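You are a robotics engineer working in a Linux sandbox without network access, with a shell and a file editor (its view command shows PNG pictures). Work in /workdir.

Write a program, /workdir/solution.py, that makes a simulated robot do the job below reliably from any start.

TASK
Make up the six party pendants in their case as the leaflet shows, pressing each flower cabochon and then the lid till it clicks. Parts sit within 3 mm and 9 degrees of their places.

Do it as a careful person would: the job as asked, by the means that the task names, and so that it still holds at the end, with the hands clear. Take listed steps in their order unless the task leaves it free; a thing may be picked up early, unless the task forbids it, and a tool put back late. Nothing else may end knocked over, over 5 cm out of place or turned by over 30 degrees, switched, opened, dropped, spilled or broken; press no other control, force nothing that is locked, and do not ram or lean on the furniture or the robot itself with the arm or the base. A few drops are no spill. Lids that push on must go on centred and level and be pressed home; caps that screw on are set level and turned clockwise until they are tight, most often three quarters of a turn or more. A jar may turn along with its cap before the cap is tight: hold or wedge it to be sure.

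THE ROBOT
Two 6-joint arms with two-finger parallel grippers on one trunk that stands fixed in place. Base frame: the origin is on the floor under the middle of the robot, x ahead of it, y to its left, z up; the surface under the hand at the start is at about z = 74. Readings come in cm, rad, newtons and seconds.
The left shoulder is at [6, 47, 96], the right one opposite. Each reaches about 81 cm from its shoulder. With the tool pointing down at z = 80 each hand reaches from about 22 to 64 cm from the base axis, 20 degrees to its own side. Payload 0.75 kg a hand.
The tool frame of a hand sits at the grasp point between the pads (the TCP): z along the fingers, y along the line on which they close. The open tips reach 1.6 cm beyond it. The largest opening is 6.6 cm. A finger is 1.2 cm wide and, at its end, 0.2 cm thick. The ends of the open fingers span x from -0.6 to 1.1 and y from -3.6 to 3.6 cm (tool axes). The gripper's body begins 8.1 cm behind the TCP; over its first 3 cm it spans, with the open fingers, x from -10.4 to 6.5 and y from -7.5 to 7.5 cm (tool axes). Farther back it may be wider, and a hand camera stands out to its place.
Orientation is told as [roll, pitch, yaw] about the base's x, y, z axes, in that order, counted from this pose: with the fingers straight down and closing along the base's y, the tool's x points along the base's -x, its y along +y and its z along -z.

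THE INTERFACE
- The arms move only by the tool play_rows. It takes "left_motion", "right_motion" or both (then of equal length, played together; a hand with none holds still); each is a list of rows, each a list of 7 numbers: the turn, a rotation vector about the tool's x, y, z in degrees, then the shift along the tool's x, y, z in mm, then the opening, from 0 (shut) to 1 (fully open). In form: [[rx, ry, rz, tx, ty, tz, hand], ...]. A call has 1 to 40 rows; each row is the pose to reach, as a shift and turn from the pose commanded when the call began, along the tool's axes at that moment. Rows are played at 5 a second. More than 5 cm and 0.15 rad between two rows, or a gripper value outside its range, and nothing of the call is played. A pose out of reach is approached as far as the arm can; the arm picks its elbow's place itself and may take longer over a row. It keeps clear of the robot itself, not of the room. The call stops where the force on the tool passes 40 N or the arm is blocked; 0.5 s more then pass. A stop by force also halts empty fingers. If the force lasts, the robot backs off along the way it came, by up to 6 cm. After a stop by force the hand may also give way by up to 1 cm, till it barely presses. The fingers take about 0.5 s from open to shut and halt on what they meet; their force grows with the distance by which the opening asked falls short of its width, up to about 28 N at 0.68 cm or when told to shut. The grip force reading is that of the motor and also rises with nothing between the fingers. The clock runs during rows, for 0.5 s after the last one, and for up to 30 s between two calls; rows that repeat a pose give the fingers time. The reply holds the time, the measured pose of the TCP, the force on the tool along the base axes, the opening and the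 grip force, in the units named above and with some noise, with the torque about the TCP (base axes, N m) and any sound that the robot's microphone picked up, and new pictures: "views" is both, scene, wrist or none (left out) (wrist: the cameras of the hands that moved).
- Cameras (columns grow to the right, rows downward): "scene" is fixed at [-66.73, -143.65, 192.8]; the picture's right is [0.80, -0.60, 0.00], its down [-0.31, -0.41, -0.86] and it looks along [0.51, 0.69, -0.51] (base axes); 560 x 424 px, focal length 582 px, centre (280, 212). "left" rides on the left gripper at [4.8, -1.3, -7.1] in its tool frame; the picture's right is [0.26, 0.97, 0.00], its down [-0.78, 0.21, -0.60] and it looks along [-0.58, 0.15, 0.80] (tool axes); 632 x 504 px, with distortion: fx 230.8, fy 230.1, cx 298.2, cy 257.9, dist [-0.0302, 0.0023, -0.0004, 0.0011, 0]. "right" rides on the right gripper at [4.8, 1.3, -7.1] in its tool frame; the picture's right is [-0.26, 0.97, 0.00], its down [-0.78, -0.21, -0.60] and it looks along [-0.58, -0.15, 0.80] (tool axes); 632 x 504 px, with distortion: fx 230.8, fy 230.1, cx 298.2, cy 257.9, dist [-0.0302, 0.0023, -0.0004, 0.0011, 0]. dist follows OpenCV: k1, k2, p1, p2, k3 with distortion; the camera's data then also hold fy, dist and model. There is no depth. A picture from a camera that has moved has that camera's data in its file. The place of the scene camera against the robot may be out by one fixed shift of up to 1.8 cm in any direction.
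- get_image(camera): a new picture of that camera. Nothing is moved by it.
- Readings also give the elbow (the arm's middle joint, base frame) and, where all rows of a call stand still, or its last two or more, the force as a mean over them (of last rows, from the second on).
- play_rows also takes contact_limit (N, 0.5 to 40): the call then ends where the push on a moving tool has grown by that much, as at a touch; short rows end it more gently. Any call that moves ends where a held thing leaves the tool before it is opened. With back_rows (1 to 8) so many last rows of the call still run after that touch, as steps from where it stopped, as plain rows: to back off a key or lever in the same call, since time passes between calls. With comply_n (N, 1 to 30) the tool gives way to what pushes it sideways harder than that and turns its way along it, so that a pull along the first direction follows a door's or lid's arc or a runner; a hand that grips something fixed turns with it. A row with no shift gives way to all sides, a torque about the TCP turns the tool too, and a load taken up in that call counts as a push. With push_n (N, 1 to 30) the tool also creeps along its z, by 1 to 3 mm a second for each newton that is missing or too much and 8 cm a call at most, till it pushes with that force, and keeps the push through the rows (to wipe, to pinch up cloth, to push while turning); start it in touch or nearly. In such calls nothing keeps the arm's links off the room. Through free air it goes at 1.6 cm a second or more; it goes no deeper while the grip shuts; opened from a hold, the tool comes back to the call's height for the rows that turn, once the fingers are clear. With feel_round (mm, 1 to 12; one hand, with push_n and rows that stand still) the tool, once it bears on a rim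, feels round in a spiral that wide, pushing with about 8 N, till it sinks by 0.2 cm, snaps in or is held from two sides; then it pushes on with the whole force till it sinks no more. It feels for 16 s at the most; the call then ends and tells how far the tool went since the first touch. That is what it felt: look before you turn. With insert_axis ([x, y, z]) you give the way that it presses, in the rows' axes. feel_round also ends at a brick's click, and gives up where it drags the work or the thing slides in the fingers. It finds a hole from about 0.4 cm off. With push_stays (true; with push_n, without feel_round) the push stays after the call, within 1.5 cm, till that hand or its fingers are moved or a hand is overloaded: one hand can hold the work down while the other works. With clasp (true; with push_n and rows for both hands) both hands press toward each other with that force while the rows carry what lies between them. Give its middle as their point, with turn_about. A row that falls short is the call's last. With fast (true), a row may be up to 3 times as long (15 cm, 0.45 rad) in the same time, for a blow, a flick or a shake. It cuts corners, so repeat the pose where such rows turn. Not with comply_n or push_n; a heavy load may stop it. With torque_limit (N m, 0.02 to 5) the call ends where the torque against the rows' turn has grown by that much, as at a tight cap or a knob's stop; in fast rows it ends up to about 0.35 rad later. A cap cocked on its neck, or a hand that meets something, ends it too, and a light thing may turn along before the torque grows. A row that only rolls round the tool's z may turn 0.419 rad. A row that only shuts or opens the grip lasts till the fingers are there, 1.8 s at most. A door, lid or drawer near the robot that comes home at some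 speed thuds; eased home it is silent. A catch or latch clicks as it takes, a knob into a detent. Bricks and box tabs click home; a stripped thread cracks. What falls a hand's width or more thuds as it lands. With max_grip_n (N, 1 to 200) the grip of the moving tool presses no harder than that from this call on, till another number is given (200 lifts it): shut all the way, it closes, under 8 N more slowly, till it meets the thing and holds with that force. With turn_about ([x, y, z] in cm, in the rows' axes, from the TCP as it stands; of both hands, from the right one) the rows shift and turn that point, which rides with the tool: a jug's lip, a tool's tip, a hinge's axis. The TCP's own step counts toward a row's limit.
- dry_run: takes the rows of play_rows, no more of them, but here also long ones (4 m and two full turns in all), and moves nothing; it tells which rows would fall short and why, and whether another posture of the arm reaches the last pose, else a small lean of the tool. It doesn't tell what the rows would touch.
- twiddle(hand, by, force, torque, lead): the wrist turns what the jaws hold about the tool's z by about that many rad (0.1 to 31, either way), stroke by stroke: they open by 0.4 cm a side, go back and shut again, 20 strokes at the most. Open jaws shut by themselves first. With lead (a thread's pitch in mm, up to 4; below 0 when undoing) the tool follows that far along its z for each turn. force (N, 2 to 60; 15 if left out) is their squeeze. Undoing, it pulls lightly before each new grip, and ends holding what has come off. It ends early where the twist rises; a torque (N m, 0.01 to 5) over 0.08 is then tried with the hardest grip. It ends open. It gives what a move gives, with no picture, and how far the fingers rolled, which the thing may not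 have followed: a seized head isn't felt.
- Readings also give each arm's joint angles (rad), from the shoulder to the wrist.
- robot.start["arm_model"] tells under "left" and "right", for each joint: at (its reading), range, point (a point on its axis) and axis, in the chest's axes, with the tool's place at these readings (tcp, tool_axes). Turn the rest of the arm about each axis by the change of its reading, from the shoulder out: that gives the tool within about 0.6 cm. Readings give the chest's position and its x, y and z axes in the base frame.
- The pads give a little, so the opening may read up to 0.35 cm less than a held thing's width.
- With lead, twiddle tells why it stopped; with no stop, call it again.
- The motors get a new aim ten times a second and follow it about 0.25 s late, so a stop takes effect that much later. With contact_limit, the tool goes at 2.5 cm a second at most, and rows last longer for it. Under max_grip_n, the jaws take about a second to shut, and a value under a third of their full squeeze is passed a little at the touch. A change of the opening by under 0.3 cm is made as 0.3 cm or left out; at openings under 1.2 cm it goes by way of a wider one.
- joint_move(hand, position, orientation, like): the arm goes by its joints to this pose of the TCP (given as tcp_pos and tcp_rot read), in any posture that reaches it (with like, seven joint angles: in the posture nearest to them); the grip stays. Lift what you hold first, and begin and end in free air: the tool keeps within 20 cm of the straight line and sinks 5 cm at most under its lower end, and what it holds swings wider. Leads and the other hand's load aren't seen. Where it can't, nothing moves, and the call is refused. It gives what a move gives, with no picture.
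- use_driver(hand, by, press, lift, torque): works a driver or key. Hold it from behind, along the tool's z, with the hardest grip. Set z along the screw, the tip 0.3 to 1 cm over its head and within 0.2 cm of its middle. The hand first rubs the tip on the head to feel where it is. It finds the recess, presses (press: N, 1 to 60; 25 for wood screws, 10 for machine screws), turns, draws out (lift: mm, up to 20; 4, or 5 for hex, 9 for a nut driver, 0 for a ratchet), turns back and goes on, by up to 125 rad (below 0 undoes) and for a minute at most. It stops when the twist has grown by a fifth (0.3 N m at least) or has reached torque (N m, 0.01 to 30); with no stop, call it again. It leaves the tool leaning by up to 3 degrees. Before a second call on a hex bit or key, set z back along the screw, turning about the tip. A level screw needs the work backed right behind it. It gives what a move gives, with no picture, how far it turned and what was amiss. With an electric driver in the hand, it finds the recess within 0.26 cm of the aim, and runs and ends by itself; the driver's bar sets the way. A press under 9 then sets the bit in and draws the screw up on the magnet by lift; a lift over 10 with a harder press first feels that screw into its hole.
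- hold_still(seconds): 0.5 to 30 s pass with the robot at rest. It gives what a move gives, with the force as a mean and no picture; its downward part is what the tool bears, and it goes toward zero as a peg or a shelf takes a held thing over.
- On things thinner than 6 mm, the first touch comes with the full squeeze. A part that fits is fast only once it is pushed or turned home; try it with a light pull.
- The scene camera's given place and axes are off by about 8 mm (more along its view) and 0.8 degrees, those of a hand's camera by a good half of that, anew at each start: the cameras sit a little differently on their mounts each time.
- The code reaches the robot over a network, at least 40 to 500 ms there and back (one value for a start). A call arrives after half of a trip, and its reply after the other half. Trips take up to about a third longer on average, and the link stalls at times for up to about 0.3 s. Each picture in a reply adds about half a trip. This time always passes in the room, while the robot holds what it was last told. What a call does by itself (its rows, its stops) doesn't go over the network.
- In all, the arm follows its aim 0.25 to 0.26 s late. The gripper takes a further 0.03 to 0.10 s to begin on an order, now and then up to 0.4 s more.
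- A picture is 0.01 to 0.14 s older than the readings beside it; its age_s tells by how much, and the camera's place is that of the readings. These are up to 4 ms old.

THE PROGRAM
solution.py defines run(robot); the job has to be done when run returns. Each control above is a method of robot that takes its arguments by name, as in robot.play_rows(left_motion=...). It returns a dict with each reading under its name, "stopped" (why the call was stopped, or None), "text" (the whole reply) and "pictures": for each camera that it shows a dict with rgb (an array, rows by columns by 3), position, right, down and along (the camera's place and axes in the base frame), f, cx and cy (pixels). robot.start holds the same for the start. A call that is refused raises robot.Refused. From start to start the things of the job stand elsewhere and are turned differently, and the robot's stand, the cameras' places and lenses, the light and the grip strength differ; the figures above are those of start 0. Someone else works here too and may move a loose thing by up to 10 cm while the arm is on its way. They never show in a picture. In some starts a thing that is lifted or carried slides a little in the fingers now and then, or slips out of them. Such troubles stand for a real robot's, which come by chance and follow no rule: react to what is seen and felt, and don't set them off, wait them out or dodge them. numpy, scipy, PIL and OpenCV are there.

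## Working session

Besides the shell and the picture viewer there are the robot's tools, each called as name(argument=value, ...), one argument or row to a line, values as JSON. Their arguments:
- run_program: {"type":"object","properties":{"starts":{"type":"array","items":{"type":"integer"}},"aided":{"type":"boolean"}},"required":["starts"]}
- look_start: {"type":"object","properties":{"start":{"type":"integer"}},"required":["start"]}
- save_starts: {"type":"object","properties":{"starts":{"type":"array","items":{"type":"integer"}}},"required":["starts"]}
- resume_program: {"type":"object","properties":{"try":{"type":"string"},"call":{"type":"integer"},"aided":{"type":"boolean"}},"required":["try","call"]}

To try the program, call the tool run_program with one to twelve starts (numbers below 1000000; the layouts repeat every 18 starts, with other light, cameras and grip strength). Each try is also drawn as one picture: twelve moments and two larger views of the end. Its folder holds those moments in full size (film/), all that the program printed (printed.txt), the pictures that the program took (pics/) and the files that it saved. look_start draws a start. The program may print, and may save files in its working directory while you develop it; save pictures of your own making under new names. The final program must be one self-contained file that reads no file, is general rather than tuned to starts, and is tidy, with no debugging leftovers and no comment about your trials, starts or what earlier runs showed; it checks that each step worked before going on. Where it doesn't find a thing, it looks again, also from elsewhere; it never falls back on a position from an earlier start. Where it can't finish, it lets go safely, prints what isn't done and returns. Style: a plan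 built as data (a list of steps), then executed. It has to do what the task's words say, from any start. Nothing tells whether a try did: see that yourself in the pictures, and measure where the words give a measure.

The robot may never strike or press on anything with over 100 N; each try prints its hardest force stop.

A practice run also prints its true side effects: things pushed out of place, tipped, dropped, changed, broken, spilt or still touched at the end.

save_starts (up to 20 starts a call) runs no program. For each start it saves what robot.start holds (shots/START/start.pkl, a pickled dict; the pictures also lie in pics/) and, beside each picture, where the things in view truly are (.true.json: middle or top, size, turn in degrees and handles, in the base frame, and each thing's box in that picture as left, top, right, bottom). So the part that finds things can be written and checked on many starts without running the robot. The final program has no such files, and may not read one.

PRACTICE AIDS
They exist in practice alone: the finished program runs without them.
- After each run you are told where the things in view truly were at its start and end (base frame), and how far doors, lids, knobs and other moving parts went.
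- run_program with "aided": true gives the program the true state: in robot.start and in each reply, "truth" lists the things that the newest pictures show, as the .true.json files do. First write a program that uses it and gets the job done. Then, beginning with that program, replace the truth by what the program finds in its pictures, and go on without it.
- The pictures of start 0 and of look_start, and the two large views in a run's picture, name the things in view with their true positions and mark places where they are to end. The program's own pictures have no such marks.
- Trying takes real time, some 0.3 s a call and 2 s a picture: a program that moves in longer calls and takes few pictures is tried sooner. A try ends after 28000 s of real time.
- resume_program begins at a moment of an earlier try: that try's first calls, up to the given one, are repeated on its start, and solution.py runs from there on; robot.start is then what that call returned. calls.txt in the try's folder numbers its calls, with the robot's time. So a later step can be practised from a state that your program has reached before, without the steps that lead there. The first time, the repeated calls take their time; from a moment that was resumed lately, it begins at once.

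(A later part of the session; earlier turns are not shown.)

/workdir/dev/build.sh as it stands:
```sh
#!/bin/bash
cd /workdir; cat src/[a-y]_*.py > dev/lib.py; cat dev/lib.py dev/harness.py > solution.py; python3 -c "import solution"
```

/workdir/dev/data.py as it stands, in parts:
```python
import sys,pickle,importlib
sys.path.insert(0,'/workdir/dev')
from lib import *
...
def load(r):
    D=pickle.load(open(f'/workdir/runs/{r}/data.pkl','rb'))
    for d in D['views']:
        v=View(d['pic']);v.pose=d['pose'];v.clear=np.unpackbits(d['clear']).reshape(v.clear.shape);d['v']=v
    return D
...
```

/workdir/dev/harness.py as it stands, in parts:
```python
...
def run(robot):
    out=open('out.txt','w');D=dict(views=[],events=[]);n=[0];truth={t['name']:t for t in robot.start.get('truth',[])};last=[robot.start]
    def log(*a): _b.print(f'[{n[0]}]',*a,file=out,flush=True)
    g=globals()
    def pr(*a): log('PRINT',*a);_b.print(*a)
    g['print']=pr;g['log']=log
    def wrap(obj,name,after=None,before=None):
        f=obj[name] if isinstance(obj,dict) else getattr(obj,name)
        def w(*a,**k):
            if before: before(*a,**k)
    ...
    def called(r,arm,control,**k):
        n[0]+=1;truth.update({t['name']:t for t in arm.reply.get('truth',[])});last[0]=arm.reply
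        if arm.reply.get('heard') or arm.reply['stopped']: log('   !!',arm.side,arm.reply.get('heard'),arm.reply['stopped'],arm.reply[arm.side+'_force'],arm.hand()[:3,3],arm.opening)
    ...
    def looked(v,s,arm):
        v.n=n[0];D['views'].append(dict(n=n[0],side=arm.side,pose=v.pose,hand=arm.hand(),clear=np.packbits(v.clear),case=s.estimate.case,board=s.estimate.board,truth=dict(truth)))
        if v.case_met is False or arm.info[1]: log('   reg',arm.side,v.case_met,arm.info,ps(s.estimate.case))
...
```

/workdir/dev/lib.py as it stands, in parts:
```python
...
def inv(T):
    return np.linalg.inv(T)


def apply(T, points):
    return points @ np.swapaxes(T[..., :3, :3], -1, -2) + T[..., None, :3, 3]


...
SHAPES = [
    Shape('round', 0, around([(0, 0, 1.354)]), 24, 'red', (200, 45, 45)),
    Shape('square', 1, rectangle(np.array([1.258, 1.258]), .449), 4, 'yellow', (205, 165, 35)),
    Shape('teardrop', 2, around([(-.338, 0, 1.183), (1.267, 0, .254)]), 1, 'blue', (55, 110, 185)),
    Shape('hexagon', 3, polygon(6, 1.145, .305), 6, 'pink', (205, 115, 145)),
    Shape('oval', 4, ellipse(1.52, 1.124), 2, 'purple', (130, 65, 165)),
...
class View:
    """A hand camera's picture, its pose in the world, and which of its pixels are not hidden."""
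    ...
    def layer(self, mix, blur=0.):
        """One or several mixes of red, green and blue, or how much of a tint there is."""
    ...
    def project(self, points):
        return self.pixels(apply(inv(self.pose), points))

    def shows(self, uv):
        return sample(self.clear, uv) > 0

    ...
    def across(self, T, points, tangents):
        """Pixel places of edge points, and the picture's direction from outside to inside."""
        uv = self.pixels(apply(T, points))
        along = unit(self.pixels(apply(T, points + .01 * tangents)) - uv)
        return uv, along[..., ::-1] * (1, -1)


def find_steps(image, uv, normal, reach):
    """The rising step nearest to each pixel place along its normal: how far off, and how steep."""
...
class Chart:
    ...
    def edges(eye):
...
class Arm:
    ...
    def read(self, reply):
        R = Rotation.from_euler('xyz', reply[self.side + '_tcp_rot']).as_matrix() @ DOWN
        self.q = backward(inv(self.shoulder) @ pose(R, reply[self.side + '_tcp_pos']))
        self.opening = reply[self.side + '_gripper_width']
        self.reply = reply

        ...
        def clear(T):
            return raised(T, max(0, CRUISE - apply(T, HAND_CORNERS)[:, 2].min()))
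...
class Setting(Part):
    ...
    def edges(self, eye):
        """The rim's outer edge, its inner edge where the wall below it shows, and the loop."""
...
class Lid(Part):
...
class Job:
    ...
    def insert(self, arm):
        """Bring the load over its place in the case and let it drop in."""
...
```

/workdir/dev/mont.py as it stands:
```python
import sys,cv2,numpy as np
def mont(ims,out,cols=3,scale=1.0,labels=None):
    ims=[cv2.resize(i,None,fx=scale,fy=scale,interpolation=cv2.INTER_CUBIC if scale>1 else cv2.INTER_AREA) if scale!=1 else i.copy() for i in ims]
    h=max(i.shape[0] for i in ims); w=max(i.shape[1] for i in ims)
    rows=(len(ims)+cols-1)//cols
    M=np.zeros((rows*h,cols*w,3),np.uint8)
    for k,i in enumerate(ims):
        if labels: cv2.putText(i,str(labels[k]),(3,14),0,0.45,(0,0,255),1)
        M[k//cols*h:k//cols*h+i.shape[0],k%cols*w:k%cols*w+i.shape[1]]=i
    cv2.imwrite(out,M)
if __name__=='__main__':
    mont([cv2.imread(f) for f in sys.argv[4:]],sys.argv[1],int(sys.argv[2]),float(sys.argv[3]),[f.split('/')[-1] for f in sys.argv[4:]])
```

```bash
cd /workdir; wc runs/016_start2/out.txt; sed -n 1,95p runs/016_start2/out.txt | cut -c1-200
```

```text
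  361  4747 26689 runs/016_start2/out.txt
[4] mount True
[9] mount True
[38] DONE find the board and the case t=98 case [47.0, 4.0, 75.8] (3.50 0.01 0.00 y-0 t0)
[66]    m lid [ 0.16  0.   -0.03 -0.    0.01  0.  ] [0.96 0.91]
[66]   spots [[8, 32], [12, 3], [-14, -30], [13, 12], [8, 24], [-12, -24], [-14, 8], [14, 34], [14, -20], [10, -7], [14, -14], [2, -34]]
[72]   recog [-11.5 -23.5] [('yellow c', 1.95, '(-11.49 -23.43 0.04 y139 t0)'), ('yellow c', 0.77, 86)] ([32.0, -19.4, 75.7], 139.0, 0)
[78]   recog [-13.5 -30.5] [('red cabo', 1.87, '(-13.09 -30.35 0.02 y52 t0)'), ('red cabo', 1.79, 0), ('red cabo', 1.79, 0)] ([30.4, -26.3, 75.7], -175.0, 0)
[84]   recog [  2.25 -34.5 ] [('purple c', 1.8, '(2.08 -33.97 0.03 y-35 t1)'), ('purple c', 1.72, 0), ('purple c', 1.71, 0)] ([45.6, -29.9, 75.7], 55.0, 0)
[91]   recog [ 14.   -20.25] [('green ca', 1.83, '(13.79 -20.33 -0.03 y133 t0)'), ('green ca', 1.74, 0), ('green ca', 1.71, 0)] ([57.6, -16.2, 75.7], -77.0, 0)
[97]   recog [ 13.5  -14.25] [('blue cab', 1.86, '(13.46 -14.38 0.02 y-15 t0)'), ('blue cab', 1.78, 0), ('blue cab', 1.78, 0)] ([57.0, -10.3, 75.7], -105.0, 0)
[103]   recog [ 9.5  -7.25] [('pink cab', 1.89, '(9.29 -7.24 -0.01 y112 t0)'), ('pink cab', 0.99, 32), ('red cabo', 0.87, 0)] ([52.8, -3.2, 75.7], -99.0, 0)
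[113]   recog [11.5   3.25] [('hexagon ', 1.59, '(11.32 3.15 -0.04 y-32 t0)'), ('round se', 0.95, 0), ('square s', 0.83, 0)] ([55.0, 7.0, 75.5], -122.0, 0)
[119]   recog [13.25 12.5 ] [('teardrop', 1.56, '(13.12 12.35 -0.00 y-46 t0)'), ('teardrop', 1.45, 0), ('teardrop', 0.86, 12)] ([56.8, 16.2, 75.5], -136.0, 0)
[125]   recog [ 8.  23.5] [('oval set', 1.68, '(7.99 23.33 -0.04 y-35 t0)'), ('teardrop', 1.0, 0), ('hexagon ', 0.8, 0)] ([51.7, 27.1, 75.5], -125.0, 0)
[131]   recog [ 7.75 32.5 ] [('round se', 1.58, '(7.81 32.12 -0.03 y-49 t0)'), ('round se', 1.49, 0), ('round se', 1.26, 0)] ([51.5, 35.9, 75.5], -139.0, 0)
[137]   recog [13.75 34.5 ] [('triangle', 1.55, '(13.70 34.36 -0.13 y93 t24)'), ('triangle', 1.55, 24), ('teardrop', 0.86, 22)] ([57.2, 39.1, 75.0], 3.0, 25)
[143]   recog [-14.25   8.25] [('square s', 1.47, '(-14.40 8.09 -0.04 y-148 t1)'), ('square s', 1.36, 0), ('square s', 1.36, 0)] ([28.9, 11.9, 75.5], 122.0, 0)
[143] DONE find the parts t=358 ([51.5, 35.9, 75.5], -139.0, 0) case [47.0, 4.0, 75.8] (3.49 0.06 0.00 y-0 t0)
[143]   plan round setting (7.81 32.12 -0.03 y-49 t0) 0.0 left 45 0.0 direct ([51.5, 35.9, 75.5], -139.0, 0)
[146]    m round se [-0.    0.   -0.01  0.    0.   -0.  ] [1.]
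[148]    m round se [ 0.    0.   -0.   -0.   -0.   -0.01] [0.99]
[150]    settle True 2 [ 0.01  0.01  0.13 -0.02 -0.   -0.  ]
[152]    settle True 1 [-0.07  0.01 -0.03 -0.01 -0.01  0.  ]
[155]    m round se [-0.05 -0.06  0.11 -0.14 -0.14  0.02] [0.74]
[155]   picked 3.09 3.21 [-0.1  -0.02  0.08 -0.14 -0.13  0.02]
[157]    m round se [ 0.   -0.01  0.01 -0.04  0.04  0.02] [0.71]
[159]    m round se [-0.   -0.01 -0.02 -0.01 -0.01  0.  ] [0.75]
[162]    settle True 3 [-0.03 -0.01  0.04 -0.01 -0.01  0.  ]
[163]    m round se [ 0.    0.01 -0.    0.02 -0.04  0.02] [0.73]
[172]    settle True 9 [ 0.03  0.03  0.02 -0.05 -0.    0.  ]
[173]    m round se [ 0.   -0.01 -0.01 -0.01  0.01  0.  ] [0.73]
[173]   release ([47.1, 18.1, 77.1], -93.0, 11)
[180]    m round se [-0.01 -0.03 -0.15 -0.   -0.   -0.04] [1.   0.98 0.94]
[180]   seated ([47.0, 18.0, 76.3], -93.0, 0)
[180] DONE lay the round setting in its recess t=421 ([47.0, 18.0, 76.3], -93.0, 0) case [47.0, 4.0, 75.8] (3.51 0.03 0.00 y0 t0)
[180]   plan square setting (-14.40 8.09 -0.04 y-148 t1) 0.0 left 90 0.0 direct ([28.9, 11.9, 75.5], 122.0, 0)
[183]    m square s [ 0.01  0.01 -0.    0.   -0.    0.  ] [0.98]
[185]    m square s [-0.   -0.01  0.    0.   -0.    0.  ] [0.94]
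[186]    settle True 1 [-0.03  0.04 -0.17  0.    0.   -0.  ]
[188]    settle True 1 [-0.03 -0.02  0.   -0.02 -0.    0.  ]
[191]    m square s [ 0.01 -0.02  0.07  0.02 -0.    0.01] [0.96]
[191]   picked 2.92 3.02 [-0.02  0.    0.07 -0.   -0.    0.01]
[194]    m square s [-0.02 -0.01  0.04 -0.01  0.   -0.  ] [0.95]
[196]    m square s [-0.01 -0.    0.02 -0.    0.   -0.  ] [0.98]
[201]    settle True 5 [-0.02 -0.03  0.07  0.    0.   -0.  ]
[202]    m square s [-0.   -0.    0.01 -0.    0.   -0.  ] [0.96]
[202]   release ([47.0, 12.4, 77.0], -90.0, 0)
[209]    m square s [ 0.01 -0.03 -0.14 -0.   -0.   -0.01] [0.96 0.95 0.82]
[209]   seated ([47.0, 12.4, 76.3], -90.0, 0)
[209] DONE lay the square setting in its recess t=473 ([47.0, 12.4, 76.3], -90.0, 0) case [47.0, 4.0, 75.8] (3.50 -0.00 0.00 y0 t0)
[209]   plan teardrop setting (13.12 12.35 -0.00 y-46 t0) 0.1 left 300 0.1 direct ([56.8, 16.2, 75.5], -136.0, 0)
[213]    m teardrop [-0.03 -0.   -0.01  0.   -0.   -0.01] [0.91]
[215]    m teardrop [-0.01  0.   -0.01  0.   -0.    0.  ] [0.91]
[215]    settle True 0 [ 0.   -0.04 -0.13 -0.    0.    0.  ]
[217]    settle True 1 [-0.06  0.02  0.02 -0.    0.    0.  ]
[220]    m teardrop [ 0.04 -0.02  0.03  0.01 -0.02  0.01] [0.74]
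[220]   picked 2.75 2.87 [ 0.07  0.03  0.05  0.01 -0.02  0.01]
[222]    m teardrop [ 0.02  0.02  0.03  0.01 -0.03  0.02] [0.94]
[224]    m teardrop [ 0.01  0.    0.01 -0.01 -0.01  0.  ] [0.94]
[226]    settle True 2 [ 0.04 -0.01  0.01 -0.01 -0.01  0.01]
[227]    m teardrop [-0.  0.  0. -0.  0. -0.] [0.92]
[227]   release ([47.0, 6.8, 77.1], -90.0, 0)
[234]    m teardrop [ 0.04 -0.01 -0.09  0.01  0.    0.  ] [0.97 0.95 0.99]
[234]   seated ([47.0, 6.8, 76.3], -90.0, 0)
[234] DONE lay the teardrop setting in its recess t=522 ([47.0, 6.8, 76.3], -90.0, 0) case [47.0, 4.0, 75.8] (3.46 -0.02 0.00 y-0 t0)
[234]   plan hexagon setting (11.32 3.15 -0.04 y-32 t0) 0.6 left 270 0.3 direct ([55.0, 7.0, 75.5], -122.0, 0)
[236]    m hexagon  [-0.06  0.01  0.01 -0.   -0.    0.  ] [0.96]
[238]    m hexagon  [-0.    0.01  0.01  0.   -0.   -0.  ] [0.95]
[240]    settle True 2 [ 0.24 -0.06 -0.04  0.    0.02  0.  ]
[245]    settle True 4 [-0.13 -0.02 -0.01  0.   -0.   -0.  ]
[248]    m hexagon  [ 0.01  0.    0.02  0.   -0.02  0.  ] [0.89]
[248]   picked 2.99 3.09 [ 0.14 -0.01  0.05  0.   -0.02 -0.  ]
[250]    m hexagon  [ 0.   -0.    0.02 -0.01 -0.    0.  ] [0.93]
[252]    m hexagon  [ 0.    0.    0.01  0.    0.   -0.  ] [0.93]
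[258]    settle True 6 [ 0.05 -0.03  0.06  0.01 -0.   -0.  ]
[259]    m hexagon  [-0.    0.    0.01  0.01  0.    0.  ] [0.93]
[278]    settle True 19 [-0.02  0.01  0.16  0.02  0.01 -0.  ]
[279]    m hexagon  [ 0.  0.  0.  0. -0. -0.] [0.9]
[287]    settle True 8 [ 0.01 -0.02  0.13  0.01  0.02  0.  ]
[288]    m hexagon  [ 0.  0. -0.  0. -0. -0.] [0.92]
[288]   release ([47.0, 1.2, 77.1], -90.0, 2)
[295]    m hexagon  [-0.01  0.04 -0.09  0.01 -0.    0.01] [0.99 0.95 0.97]
[295]   seated ([47.0, 1.2, 76.3], -89.0, 0)
[295] DONE lay the hexagon setting in its recess t=606 ([47.0, 1.2, 76.3], -89.0, 0) case [47.0, 4.0, 75.8] (3.45 -0.01 0.00 y-0 t0)
[295]   plan oval setting (7.99 23.33 -0.04 y-35 t0) 1.2 left 90 0.0 stop (-13.32 -6.00 0.33 y0 t180) ([51.7, 27.1, 75.5], -125.0, 0)
[299]    m oval set [ 0.05 -0.03  0.02  0.   -0.   -0.  ] [0.98]
[301]    m oval set [-0.01  0.02  0.02  0.   -0.   -0.  ] [0.88]
[302]    settle True 1 [-0.16  0.05 -0.1  -0.   -0.01 -0.  ]
[304]    settle True 1 [-0.04  0.05 -0.07 -0.   -0.01  0.  ]
[307]    m oval set [ 0.03  0.07  0.05  0.01 -0.01 -0.02] [0.93]
[307]   picked 2.65 2.75 [-0.01  0.02 -0.02  0.01 -0.01 -0.01]
[309]    m oval set [-0.21 -0.03 -0.13 -0.02 -0.03  0.01] [0.77]
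[314]    settle True 4 [ 0.01 -0.01  0.04  0.01 -0.01  0.  ]
[314]   release ([30.3, -2.0, 75.6], -90.0, 0)
[316]   plan oval setting (-13.53 -6.02 0.00 y-0 t0) 0.2 right 270 0.1 direct ([30.3, -2.1, 75.5], -90.0, 0)
```

```bash
cd /workdir; sed -n 96,400p runs/016_start2/out.txt | grep -v "settle True [0-9] \|PRINT put the lid on: the left" | awk '!/ m / || /0\.[0-7][0-9]?\]$/ || /lid/ || NF>12' | cut -c1-180
```

```text
[321]    m oval set [ 0.01 -0.06 -0.02 -0.   -0.    0.  ] [0.99]
[329]    m oval set [ 0.01  0.02  0.04 -0.   -0.02  0.  ] [0.82]
[329]   picked 2.65 2.75 [-0.   -0.02  0.03 -0.01 -0.01  0.  ]
[333]    m oval set [ 0.02  0.01  0.04  0.01 -0.01 -0.  ] [0.93]
[348]    settle True 15 [ 0.07 -0.01  0.01  0.03 -0.03  0.  ]
[359]    settle True 10 [ 0.01  0.   -0.02  0.02  0.    0.  ]
[360]   release ([46.9, -4.4, 76.9], -90.0, 1)
[367]    m oval set [-0.05  0.05 -0.05  0.01 -0.01  0.01] [0.94 0.99 0.97]
[367]   seated ([46.9, -4.4, 76.3], -89.0, 0)
[367] DONE lay the oval setting in its recess t=728 ([46.9, -4.4, 76.3], -89.0, 0) case [46.9, 4.0, 75.8] (3.42 -0.06 0.00 y-0 t0)
[367]   plan triangle setting (13.70 34.36 -0.13 y93 t24) 1.3 left 60 0.0 stop (-13.32 -6.00 0.33 y0 t180) ([57.2, 39.1, 75.0], 3.0, 24)
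[373]    m triangle [-0.1   0.01  0.29 -0.04 -0.04 -0.  ] [0.79]
[375]    m triangle [-0.15  0.01  0.11 -0.02  0.01 -0.  ] [0.78]
[380]    !! left None stopped in row 4 (left hand): the held thing left the tool; the commanded pose is now the measured one [5.2, 0.5, 0.1] [13.68 34.26  4.01] 0.0
[380] PRINT lay the triangle setting in its recess: the left arm was held up (stopped in row 4 (left hand): the held thing left the tool; the commanded pose is now the measured one
[386]   spots [[15, 34]]
[392]   recog [15.  34.5] [('triangle', 1.51, '(14.86 34.35 -0.09 y94 t25)'), ('triangle', 1.5, 24)] ([58.3, 39.0, 75.1], 4.0, 25)
[392]   plan triangle setting (14.86 34.35 -0.09 y94 t25) 1.3 left 120 0.0 stop (-13.28 -6.00 0.33 y0 t180) ([58.3, 39.0, 75.1], 4.0, 25)
[402]    m triangle [ 0.02 -0.11  0.1  -0.03 -0.05  0.02] [0.55]
[402]    m triangle [ 0.19  0.21 -0.39  0.19  0.05  0.06] [0.4]
[402] PRINT lay the triangle setting in its recess: the triangle setting is not seen in the hand
[406]   release ([30.9, -5.2, 75.7], -89.0, 11)
[412]   spots [[4, 10], [4, -2], [4, -8], [4, 4], [-14, -9], [10, -7], [14, -15], [-10, 8], [-10, 1], [-10, -16], [-4, -18], [-12, 33]]
[418]   recog [-14.    -9.25] [('triangle', 1.54, '(-13.25 -9.23 -0.03 y1 t0)'), ('triangle', 1.45, 0), ('triangle', 1.44, 0)] ([30.9, -5.3, 75.5], -89.0, 0)
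[418]   plan triangle setting (-13.25 -9.23 -0.03 y1 t0) 0.0 right 60 0.0 direct ([30.9, -5.3, 75.5], -89.0, 0)
[429]    m triangle [-0.05 -0.05 -0.   -0.02 -0.02  0.  ] [0.73]
[429]   picked 3.23 3.32 [-0.01 -0.    0.09 -0.03 -0.01  0.  ]
[445]    settle True 12 [ 0.04 -0.01  0.06 -0.    0.01  0.01]
[446]   release ([46.9, -10.1, 77.1], -89.0, 2)
[453]    reg right False (np.True_, 2, array([59]), array([51])) (3.43 -0.06 0.00 y0 t0)
[453]   seated ([46.9, -10.0, 76.3], -89.0, 0)
[453] DONE lay the triangle setting in its recess t=892 ([46.9, -10.0, 76.3], -89.0, 0) case [46.9, 4.0, 75.8] (3.43 -0.06 0.00 y0 t0)
[453]   plan red cabochon (-13.09 -30.35 0.02 y52 t0) 1.0 right 0 0.0 stop (-13.32 -5.99 0.38 y0 t180) ([30.4, -26.3, 75.7], -175.0, 0)
[465]    m red cabo [-0.02  0.03  0.04  0.04 -0.06  0.  ] [0.78]
[465]   picked 2.58 2.68 [ 0.03  0.1   0.04  0.04 -0.06  0.  ]
[469]   release ([30.1, -1.9, 75.9], -168.0, 0)
[471]   plan red cabochon (-13.40 -5.89 0.00 y60 t0) 0.0 left 0 0.0 direct ([30.2, -1.8, 75.7], -168.0, 0)
[474]    m red cabo [ 0.11 -0.1   0.01 -0.   -0.    0.  ] [0.85]
[476]    m red cabo [ 0.01  0.    0.01 -0.   -0.   -0.  ] [0.88]
[482]    m red cabo [ 0.01 -0.04  0.21  0.04  0.05  0.  ] [0.84]
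[482]   picked 2.58 2.68 [ 0.    0.01  0.14  0.05  0.05 -0.  ]
[484]    m red cabo [ 0.02 -0.05 -0.07 -0.06 -0.04 -0.  ] [0.95]
[490]   release ([46.6, 18.0, 77.5], 130.0, 2)
[497]    m red cabo [ 0.01  0.    0.01 -0.02 -0.01  0.  ] [0.68 0.82 0.96]
[497]   seated ([46.6, 18.0, 76.9], 132.0, 0)
[497] DONE put the red cabochon on t=972 ([46.6, 18.0, 76.9], 132.0, 0) case [46.9, 4.0, 75.8] (3.40 -0.03 0.00 y-0 t0)
[502]    push 6 [ 0.06  0.07 -0.02] [10.3, -6.8, 14.2]
[503]    !! left snap None [13.6, -10.1, 17.0] [ 3.16 14.02  2.26] 0.0
[503]    push 12 [ 0.04  0.08 -0.1 ] [13.6, -10.1, 17.0]
[504] DONE press the red cabochon home t=986 ([46.3, 18.2, 76.8], 133.0, 0) case [46.7, 4.2, 75.8] (3.41 -0.03 0.00 y-0 t0)
[504]   plan yellow cabochon (-11.49 -23.43 0.04 y139 t0) 1.0 right 0 0.0 stop (-13.32 -6.00 0.38 y0 t180) ([32.0, -19.4, 75.7], 139.0, 0)
[507]    m yellow c [ 0.02  0.   -0.   -0.   -0.   -0.  ] [0.99]
[517]   picked 2.41 2.49 [ 0.01 -0.03  0.   -0.01 -0.01 -0.01]
[519]    m yellow c [-0.02  0.01  0.02  0.01  0.02  0.  ] [0.71]
[525]   release ([30.2, -1.9, 75.7], 75.0, 1)
[527]   plan yellow cabochon (-13.32 -6.02 0.00 y75 t0) 0.0 left 0 0.0 direct ([30.2, -1.9, 75.7], 75.0, 0)
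[531]    m yellow c [ 0.08 -0.01  0.02 -0.   -0.    0.  ] [0.97]
[533]    m yellow c [ 0.02 -0.    0.01  0.    0.   -0.  ] [0.92]
[538]    m yellow c [ 0.04 -0.    0.06 -0.    0.02 -0.  ] [0.69]
[538]   picked 2.41 2.49 [-0.01  0.03 -0.    0.    0.02 -0.01]
[556]    settle True 14 [ 0.03  0.01 -0.16 -0.01 -0.01  0.  ]
[569]    settle True 12 [ 0.04 -0.02  0.1   0.04 -0.03  0.  ]
[578]    m yellow c [ 0.04 -0.19 -0.21 -0.05  0.   -0.01] [0.71]
[578]   release ([46.4, 12.4, 77.0], 0.0, 2)
[585]    m yellow c [ 0.01 -0.04  0.1  -0.03  0.04  0.01] [0.61 0.79 0.76]
[585]   seated ([46.4, 12.4, 76.9], 0.0, 0)
[585] DONE put the yellow cabochon on t=1112 ([46.4, 12.4, 76.9], 0.0, 0) case [46.8, 4.1, 75.8] (3.24 0.12 0.00 y0 t0)
[591]    push 6 [-0.18  0.04 -0.02] [-8.6, 6.8, 10.8]
[592]    !! left snap None [-8.5, 6.2, 15.0] [2.73 8.48 2.25] 0.0
[592]    push 12 [-0.19  0.03 -0.11] [-8.5, 6.2, 15.0]
[593] DONE press the yellow cabochon home t=1129 ([46.3, 12.6, 76.8], 0.0, 0) case [46.7, 4.1, 75.8] (3.25 0.13 0.00 y0 t0)
[593]   plan blue cabochon (13.46 -14.38 0.02 y-15 t0) 0.9 right 300 0.5 direct ([57.0, -10.3, 75.7], -104.0, 0)
[600]    m blue cab [ 0.01  0.    0.    0.    0.   -0.  ] [0.98]
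[608]    m blue cab [ 0.08 -0.11  0.02 -0.01 -0.    0.  ] [1.]
[608]   picked 2.24 2.34 [-0.07 -0.04  0.   -0.02  0.    0.  ]
[610]    reg right True (True, 1, array([ 11, 305]), array([ 11, 186])) (3.22 0.16 0.00 y1 t0)
[617]   release ([46.5, 6.9, 77.5], -90.0, 1)
[628]    reg left False (np.True_, 2, array([73]), array([73])) (3.23 0.14 0.00 y1 t0)
[628]    m blue cab [-0.04 -0.03 -0.08 -0.02  0.   -0.04] [0.9  0.94 0.94]
[628]   seated ([46.4, 6.9, 76.9], -92.0, 0)
[628] DONE put the blue cabochon on t=1204 ([46.4, 6.9, 76.9], -92.0, 0) case [46.7, 4.1, 75.8] (3.23 0.14 0.00 y1 t0)
[635]    push 6 [ 0.02  0.13 -0.06] [12.6, -12.2, 14.0]
[636]    !! left snap None [17.9, -15.4, 18.5] [2.97 3.06 2.23] 0.0
[636]    push 12 [ 0.06  0.14 -0.13] [17.9, -15.4, 18.5]
[637] DONE press the blue cabochon home t=1220 ([46.3, 7.0, 76.8], -91.0, 0) case [46.7, 4.1, 75.8] (3.23 0.16 0.00 y0 t0)
[637]   plan pink cabochon (9.29 -7.24 -0.01 y112 t0) 1.0 right 150 0.5 direct ([52.8, -3.2, 75.7], -98.0, 0)
[641]    m pink cab [ 0.05 -0.04  0.01 -0.   -0.   -0.  ] [1.]
[652]   picked 2.48 2.57 [-0.03 -0.08  0.05 -0.01 -0.   -0.01]
[656]    m pink cab [ 0.03  0.04  0.21  0.01 -0.02 -0.  ] [1.]
[676]    settle False 20 [-0.01  0.06  0.11  0.04 -0.08  0.01]
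[677]    m pink cab [ 0.   -0.03 -0.07 -0.    0.07  0.  ] [0.79]
[677]   release ([46.4, 1.4, 77.2], -88.0, 2)
[684]    reg right False (np.True_, 2, array([41]), array([41])) (3.14 0.10 0.00 y0 t0)
[684]    m pink cab [-0.05  0.03  0.04 -0.12 -0.03 -0.05] [0.82 0.58 0.59]
[684]   seated ([46.3, 1.2, 76.9], -92.0, 0)
[684] DONE put the pink cabochon on t=1293 ([46.3, 1.2, 76.9], -92.0, 0) case [46.6, 4.1, 75.8] (3.14 0.10 0.00 y0 t0)
[709]    settle False 20 [ 0.29  0.11 -0.31  0.    0.    0.  ]
[710]    push 6 [ 0.05 -0.08  0.02] [-3.1, -5.6, 7.7]
[711]    push 12 [ 0.01 -0.12 -0.01] [11.1, 12.4, 14.1]
[712]    push 16 [ 0.02 -0.14 -0.06] [-6.3, -6.7, 15.2]
[713]    !! right snap None [-10.5, -11.4, 16.4] [ 2.98 -2.5   2.34] 0.0
[713]    push 20 [ 0.01 -0.16 -0.11] [-10.5, -11.4, 16.4]
[714] DONE press the pink cabochon home t=1343 ([46.2, 1.1, 76.8], -91.0, 0) case [46.5, 4.0, 75.8] (3.13 0.09 0.00 y1 t0)
[714]   plan purple cabochon (2.08 -33.97 0.03 y-35 t1) 0.2 right 270 0.1 direct ([45.6, -29.9, 75.7], 54.0, 0)
[727]    m purple c [ 0.01 -0.07  0.07 -0.02 -0.01  0.  ] [0.9]
[727]   picked 2.11 2.22 [ 0.13 -0.02  0.17 -0.04 -0.01  0.  ]
[736]    m purple c [ 0.02 -0.01  0.11  0.02 -0.   -0.01] [0.76]
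[738]    m purple c [ 0.01  0.    0.03  0.01 -0.   -0.01] [0.75]
[738]   release ([46.3, -4.4, 77.4], 92.0, 1)
[745]    m purple c [ 0.    0.02 -0.    0.02 -0.02 -0.02] [0.83 0.74 0.75]
[745]   seated ([46.2, -4.4, 76.9], 91.0, 0)
[745] DONE put the purple cabochon on t=1397 ([46.2, -4.4, 76.9], 91.0, 0) case [46.5, 4.0, 75.8] (3.06 -0.06 0.00 y1 t0)
[754]    push 6 [-0.08 -0.08 -0.01] [-12.0, -13.2, 8.2]
[755]    push 12 [-0.06 -0.13 -0.04] [9.0, 9.1, 13.3]
[756]    push 16 [-0.06 -0.2  -0.06] [-6.7, -5.6, 16.4]
[757]    !! right snap None [0.4, 1.5, 21.9] [ 2.71 -8.21  2.26] 0.0
[757]    push 20 [-0.06 -0.17 -0.14] [0.4, 1.5, 21.9]
[758] DONE press the purple cabochon home t=1425 ([46.2, -4.6, 76.8], 91.0, 0) case [46.5, 3.9, 75.8] (3.04 -0.04 0.00 y1 t0)
[758]   plan green cabochon (13.79 -20.33 -0.03 y133 t0) 0.3 right 0 -0.2 direct ([57.6, -16.2, 75.7], -77.0, 0)
[761]    m green ca [ 0.01 -0.06 -0.   -0.    0.    0.  ] [0.99]
[772]   picked 2.72 2.80 [-0.03 -0.09 -0.1  -0.04 -0.01 -0.  ]
[776]    m green ca [ 0.01  0.04  0.04  0.01 -0.   -0.  ] [0.95]
[784]    m green ca [ 0.05  0.17  0.18  0.04  0.   -0.01] [0.69]
[797]   release ([46.4, -10.1, 77.3], -90.0, 3)
[805]    m green ca [-0.03 -0.04  0.03 -0.04  0.04 -0.02] [0.89 0.92 0.89]
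[805]   seated ([46.3, -10.2, 76.9], -91.0, 0)
[805] DONE put the green cabochon on t=1499 ([46.3, -10.2, 76.9], -91.0, 0) case [46.5, 3.9, 75.8] (3.02 -0.16 0.00 y0 t0)
[813]    push 6 [ 0.05 -0.04  0.06] [-3.3, -3.1, 9.0]
[814]    push 12 [ 0.14 -0.05  0.02] [6.3, 5.6, 14.6]
[815]    !! right snap None [10.3, 9.4, 19.6] [  2.3  -14.17   2.31] 0.0
[815]    push 16 [ 0.1  -0.08 -0.08] [10.3, 9.4, 19.6]
[816] DONE press the green cabochon home t=1521 ([46.3, -10.2, 76.8], -91.0, 0) case [46.5, 3.9, 75.8] (3.01 -0.17 0.00 y0 t0)
[816]   plan lid (-7.51 0.00 -0.03 y0 t1) 0.2 left 210 0.1 direct ([36.0, 4.0, 76.2], -90.0, 0)
[821]    reg left False (np.True_, 2, array([60]), array([60])) (3.01 -0.17 0.00 y0 t0)
[821]    m lid [ 0.01  0.15  0.   -0.   -0.   -0.  ] [0.86]
[823]    reg left False (np.True_, 2, array([42]), array([42])) (3.01 -0.17 0.00 y0 t0)
[823]    m lid [ 0.    0.01  0.01  0.   -0.    0.  ] [0.79]
[830]    reg left False (np.True_, 2, array([61]), array([61])) (3.01 -0.17 0.00 y0 t0)
[830]    m lid [ 0.14 -0.03  0.05 -0.   -0.02  0.  ] [0.99]
[830]   picked 5.81 5.90 [ 0.02  0.03  0.04  0.   -0.01  0.01]
[832]    reg right False (np.True_, 2, array([73]), array([73])) (3.01 -0.16 0.00 y0 t0)
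[835]    reg left False (np.True_, 2, array([33]), array([33])) (3.01 -0.16 0.00 y0 t0)
[836]    reg right False (np.True_, 2, array([73]), array([73])) (3.01 -0.16 0.00 y0 t0)
[836]    m lid [-0.1   0.41  0.04  0.06  0.06 -0.  ] [0.88 0.45]
[839]    reg left False (np.True_, 2, array([129]), array([121])) (3.01 -0.16 0.00 y0 t0)
[841]    reg left False (np.True_, 2, array([129]), array([121])) (-20.00 5.67 0.00 y0 t0)
[843]    reg left False (np.True_, 2, array([114]), array([106])) (-20.00 5.67 0.00 y-0 t0)
[845]    reg left False (np.True_, 2, array([113]), array([105])) (-20.00 4.00 0.00 y-0 t0)
[847]    reg left False (np.True_, 2, array([100]), array([93])) (-20.00 4.00 0.00 y-0 t0)
[849]    reg left False (np.True_, 2, array([100]), array([93])) (-20.00 12.00 0.00 y0 t0)
[849] PRINT put the lid on: the case is not to be seen
[854]   release ([35.9, 3.8, 76.3], -90.0, 2)
[858]    reg left False (np.True_, 2, array([151]), array([151])) (-20.00 12.00 0.00 y0 t0)
[860]    reg left False (np.True_, 2, array([95]), array([95])) (-20.00 12.00 0.00 y0 t0)
[863]    m lid [ 0.1  -0.22  0.02 -0.    0.01  0.  ] [0.72 0.89]
[863]   spots [[3, 8], [3, -3], [3, -9], [-10, 15], [-10, 12], [-4, 12], [-12, -33]]
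[863]   plan lid (-7.56 -0.22 0.02 y0 t1) 0.1 left 210 0.0 direct ([35.9, 3.8, 76.2], -90.0, 0)
[866]    reg left False (np.True_, 2, array([109]), array([109])) (-20.00 12.00 0.00 y0 t0)
[866]    m lid [-0.    0.22 -0.03 -0.   -0.   -0.  ] [0.75]
[868]    reg left False (np.True_, 2, array([64]), array([64])) (-20.00 12.00 0.00 y0 t0)
[868]    m lid [-0.01  0.02  0.    0.   -0.    0.  ] [0.81]
[873]    reg left False (np.True_, 2, array([102]), array([100])) (-20.00 12.00 0.00 y0 t0)
[873]    m lid [ 0.14 -0.1   0.05 -0.01 -0.02  0.  ] [0.92]
[873]   picked 5.81 5.90 [ 0.02 -0.11  0.07 -0.   -0.01  0.  ]
[875]    reg right False (np.True_, 2, array([139]), array([139])) (-20.00 12.00 0.00 y0 t0)
[900] PRINT Not done: put the lid on; press the lid home; take the hands away
[900] END 1694.4 cpu 78
```

```bash
cd /workdir; cat > dev/ld.py <<'E'
import sys,pickle,json,glob
sys.path.insert(0,'/workdir/dev')
from lib import *
from mont import mont
np.set_printoptions(precision=2,suppress=True,linewidth=170)
PARTS={p.name:p for p in [k(s) for k in(Setting,Cabochon) for s in SHAPES]+[Lid()]}
class Run:
    def __init__(s,r):
        s.dir=glob.glob(f'/workdir/runs/{r}*')[0];s.D=pickle.load(open(s.dir+'/data.pkl','rb'));s.V={d['n']:d for d in s.D['views']};s.E=s.D['events'];s.c={}
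    def view(s,n):
        if n not in s.c:
            d=s.V[n];f=f"{s.dir}/pics/{n:03d}_{d['side']}";pic=json.load(open(f+'.json'));pic['rgb']=cv2.imread(f+'.png')[...,::-1]
            v=View(pic);v.pose=d['pose'];v.clear=np.unpackbits(d['clear']).reshape(v.clear.shape);v.hand=d['hand'];v.case=d['case'];v.n=n;s.c[n]=v
        return s.c[n]
def draw(im,v,edges,T,c,k):
    S=inv(v.pose)@T
    for mix,p,t in edges(inv(S)[:3,3]):
        if not len(p): continue
        uv,n=v.across(S,p,t);off,st=find_steps(v.layer(mix),uv,n,2)
        for u,o,s,sh in zip(uv,off,st,v.shows(uv)):
            cv2.circle(im,tuple(np.round((u-c+.5)*k-.5).astype(int)),1,(255,0,0) if not sh else (0,255,0) if abs(o)<.7 and s>3 else (0,0,255),-1)
    return im
def overlay(v,part,T,h=55,k=2.5,dots=True):
    c=v.project(apply(T,np.array([[0,0,.4]])))[0].astype(int)
    im=cv2.copyMakeBorder(np.clip(v.rgb*1.2,0,255).astype(np.uint8),300,300,300,300,0)[c[1]+300-h:c[1]+300+h,c[0]+300-h:c[0]+300+h,::-1]
    im=cv2.resize(im,None,fx=k,fy=k,interpolation=cv2.INTER_CUBIC)
    return draw(im,v,part.edges,T,c-h,k) if dots else im
E
cat > dev/q1.py <<'E'
from ld import *
R=Run('016');want=list(map(int,sys.argv[1:]));ims=[];lab=[]
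for e in R.E:
    if e[0]=='measure' and e[3][0] in want and len(e[3])==1:
        v=R.view(e[3][0]);ims.append(overlay(v,PARTS[e[1]],e[4]));lab.append(v.n);H=inv(v.hand)@e[4];print(v.n,e[1],H[:3,3],H[:3,2])
mont(ims,'/tmp/o.png',4,1,lab)
E
cd dev; grep " m yellow\| m pink\| m oval" ../runs/016*/out.txt | cut -d' ' -f1 | tr '\n' ' '; python3 q1.py 307 309 538 540 542 557 570 578 652 654 656 677
```

```text
[299] [301] [307] [309] [321] [323] [329] [331] [333] [349] [360] [367] [507] [509] [517] [519] [531] [533] [538] [540] [542] [557] [570] [572] [578] [585] [641] [643] [652] [654] [656] [677] [684] Traceback (most recent call last):
  File "/workdir/dev/q1.py", line 5, in <module>
    v=R.view(e[3][0]);ims.append(overlay(v,PARTS[e[1]],e[4]));lab.append(v.n);H=inv(v.hand)@e[4];print(v.n,e[1],H[:3,3],H[:3,2])
  File "/workdir/dev/ld.py", line 12, in view
    d=s.V[n];f=f"{s.dir}/pics/{n:03d}_{d['side']}";pic=json.load(open(f+'.json'));pic['rgb']=cv2.imread(f+'.png')[...,::-1]
                                                                 ~~~~^^^^^^^^^^^
FileNotFoundError: [Errno 2] No such file or directory: '/workdir/runs/016_start2/pics/307_left.json'
```

View /tmp/o.png

```text
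The path /tmp/o.png does not exist. Please provide a valid path.
```

```bash
cd /workdir; ls runs/016_start2/pics | grep png | tr '\n' ' ' | cut -c1-900; echo; ls runs/016_start2/pics | wc -l; ls runs/016_start2; wc -l runs/016_start2/calls.txt
```

```text
000_left.png 000_right.png 000_scene.png 002_left.png 004_left.png 008_right.png 011_right.png 015_left.png 016_left.png 017_left.png 020_left.png 023_left.png 027_left.png 031_left.png 038_right.png 040_right.png 043_right.png 048_right.png 052_right.png 058_left.png 061_left.png 064_left.png 066_left.png 074_right.png 076_right.png 079_right.png 081_right.png 086_left.png 090_right.png 092_right.png 095_right.png 097_right.png 100_right.png 102_right.png 104_right.png 107_right.png 109_right.png 111_right.png 115_right.png 117_right.png 119_right.png 122_right.png 124_right.png 126_right.png 128_right.png 131_right.png 133_right.png 141_left.png 143_left.png 145_left.png 148_left.png 150_left.png 152_left.png 154_left.png 157_left.png 159_left.png 161_left.png 163_left.png 166_left.png 168_left.png 170_left.png 172_left.png 175_left.png 177_left.png 179_left.png 183_left.png 185_left.p

474
calls.txt
data.pkl
film
film.png
out.txt
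pics
printed.txt
solution.py
900 runs/016_start2/calls.txt
```

```bash
cd /workdir/dev; python3 - <<'E'
s=open('ld.py').read()
s=s.replace("s.c={}\n","s.c={}\n        s.files=[f[:-4] for f in sorted(glob.glob(s.dir+'/pics/*.png'),key=lambda f:int(f.split('/')[-1].split('_')[0]))[3:]]\n        for k,d in enumerate(s.D['views']): d.setdefault('k',k+6)\n")
s=s.replace("""f=f"{s.dir}/pics/{n:03d}_{d['side']}";""","f=s.files[d['k']];")
open('ld.py','w').write(s)
s=open('harness.py').read()
s=s.replace("dict(n=n[0],side","dict(n=n[0],k=pics[0]-1,side").replace("n=[0];truth","n=[0];pics=[0];truth").replace("n[0]+=1;truth","n[0]+=1;pics[0]+=len(arm.reply.get('pictures') or ());truth")
open('harness.py','w').write(s)
E
python3 q1.py 307 309 538 540 542 557 570 578 652 654 656 677
```

```text
307 oval setting [-0.01  0.02  0.35] [ 0.01 -0.01 -1.  ]
309 oval setting [ 0.21 -0.01  0.48] [ 0.04  0.01 -1.  ]
538 yellow cabochon [ 0.01 -0.01  0.38] [-0.    0.02 -1.  ]
540 yellow cabochon [0.01 0.02 0.38] [ 0.01  0.03 -1.  ]
542 yellow cabochon [0.02 0.   0.36] [ 0.01  0.02 -1.  ]
557 yellow cabochon [ 0.21 -0.05  0.1 ] [-0.05  0.   -1.  ]
570 yellow cabochon [0.08 0.02 0.25] [-0.01 -0.01 -1.  ]
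578 yellow cabochon [0.13 0.01 0.2 ] [-0.02 -0.   -1.  ]
652 pink cabochon [-0.41 -0.01  0.38] [ 0.47  0.01 -0.88]
654 pink cabochon [-0.3   0.07  0.19] [ 0.45  0.02 -0.89]
656 pink cabochon [-0.24  0.07 -0.01] [ 0.48  0.03 -0.88]
677 pink cabochon [-0.25  0.05  0.06] [ 0.44 -0.03 -0.9 ]
```

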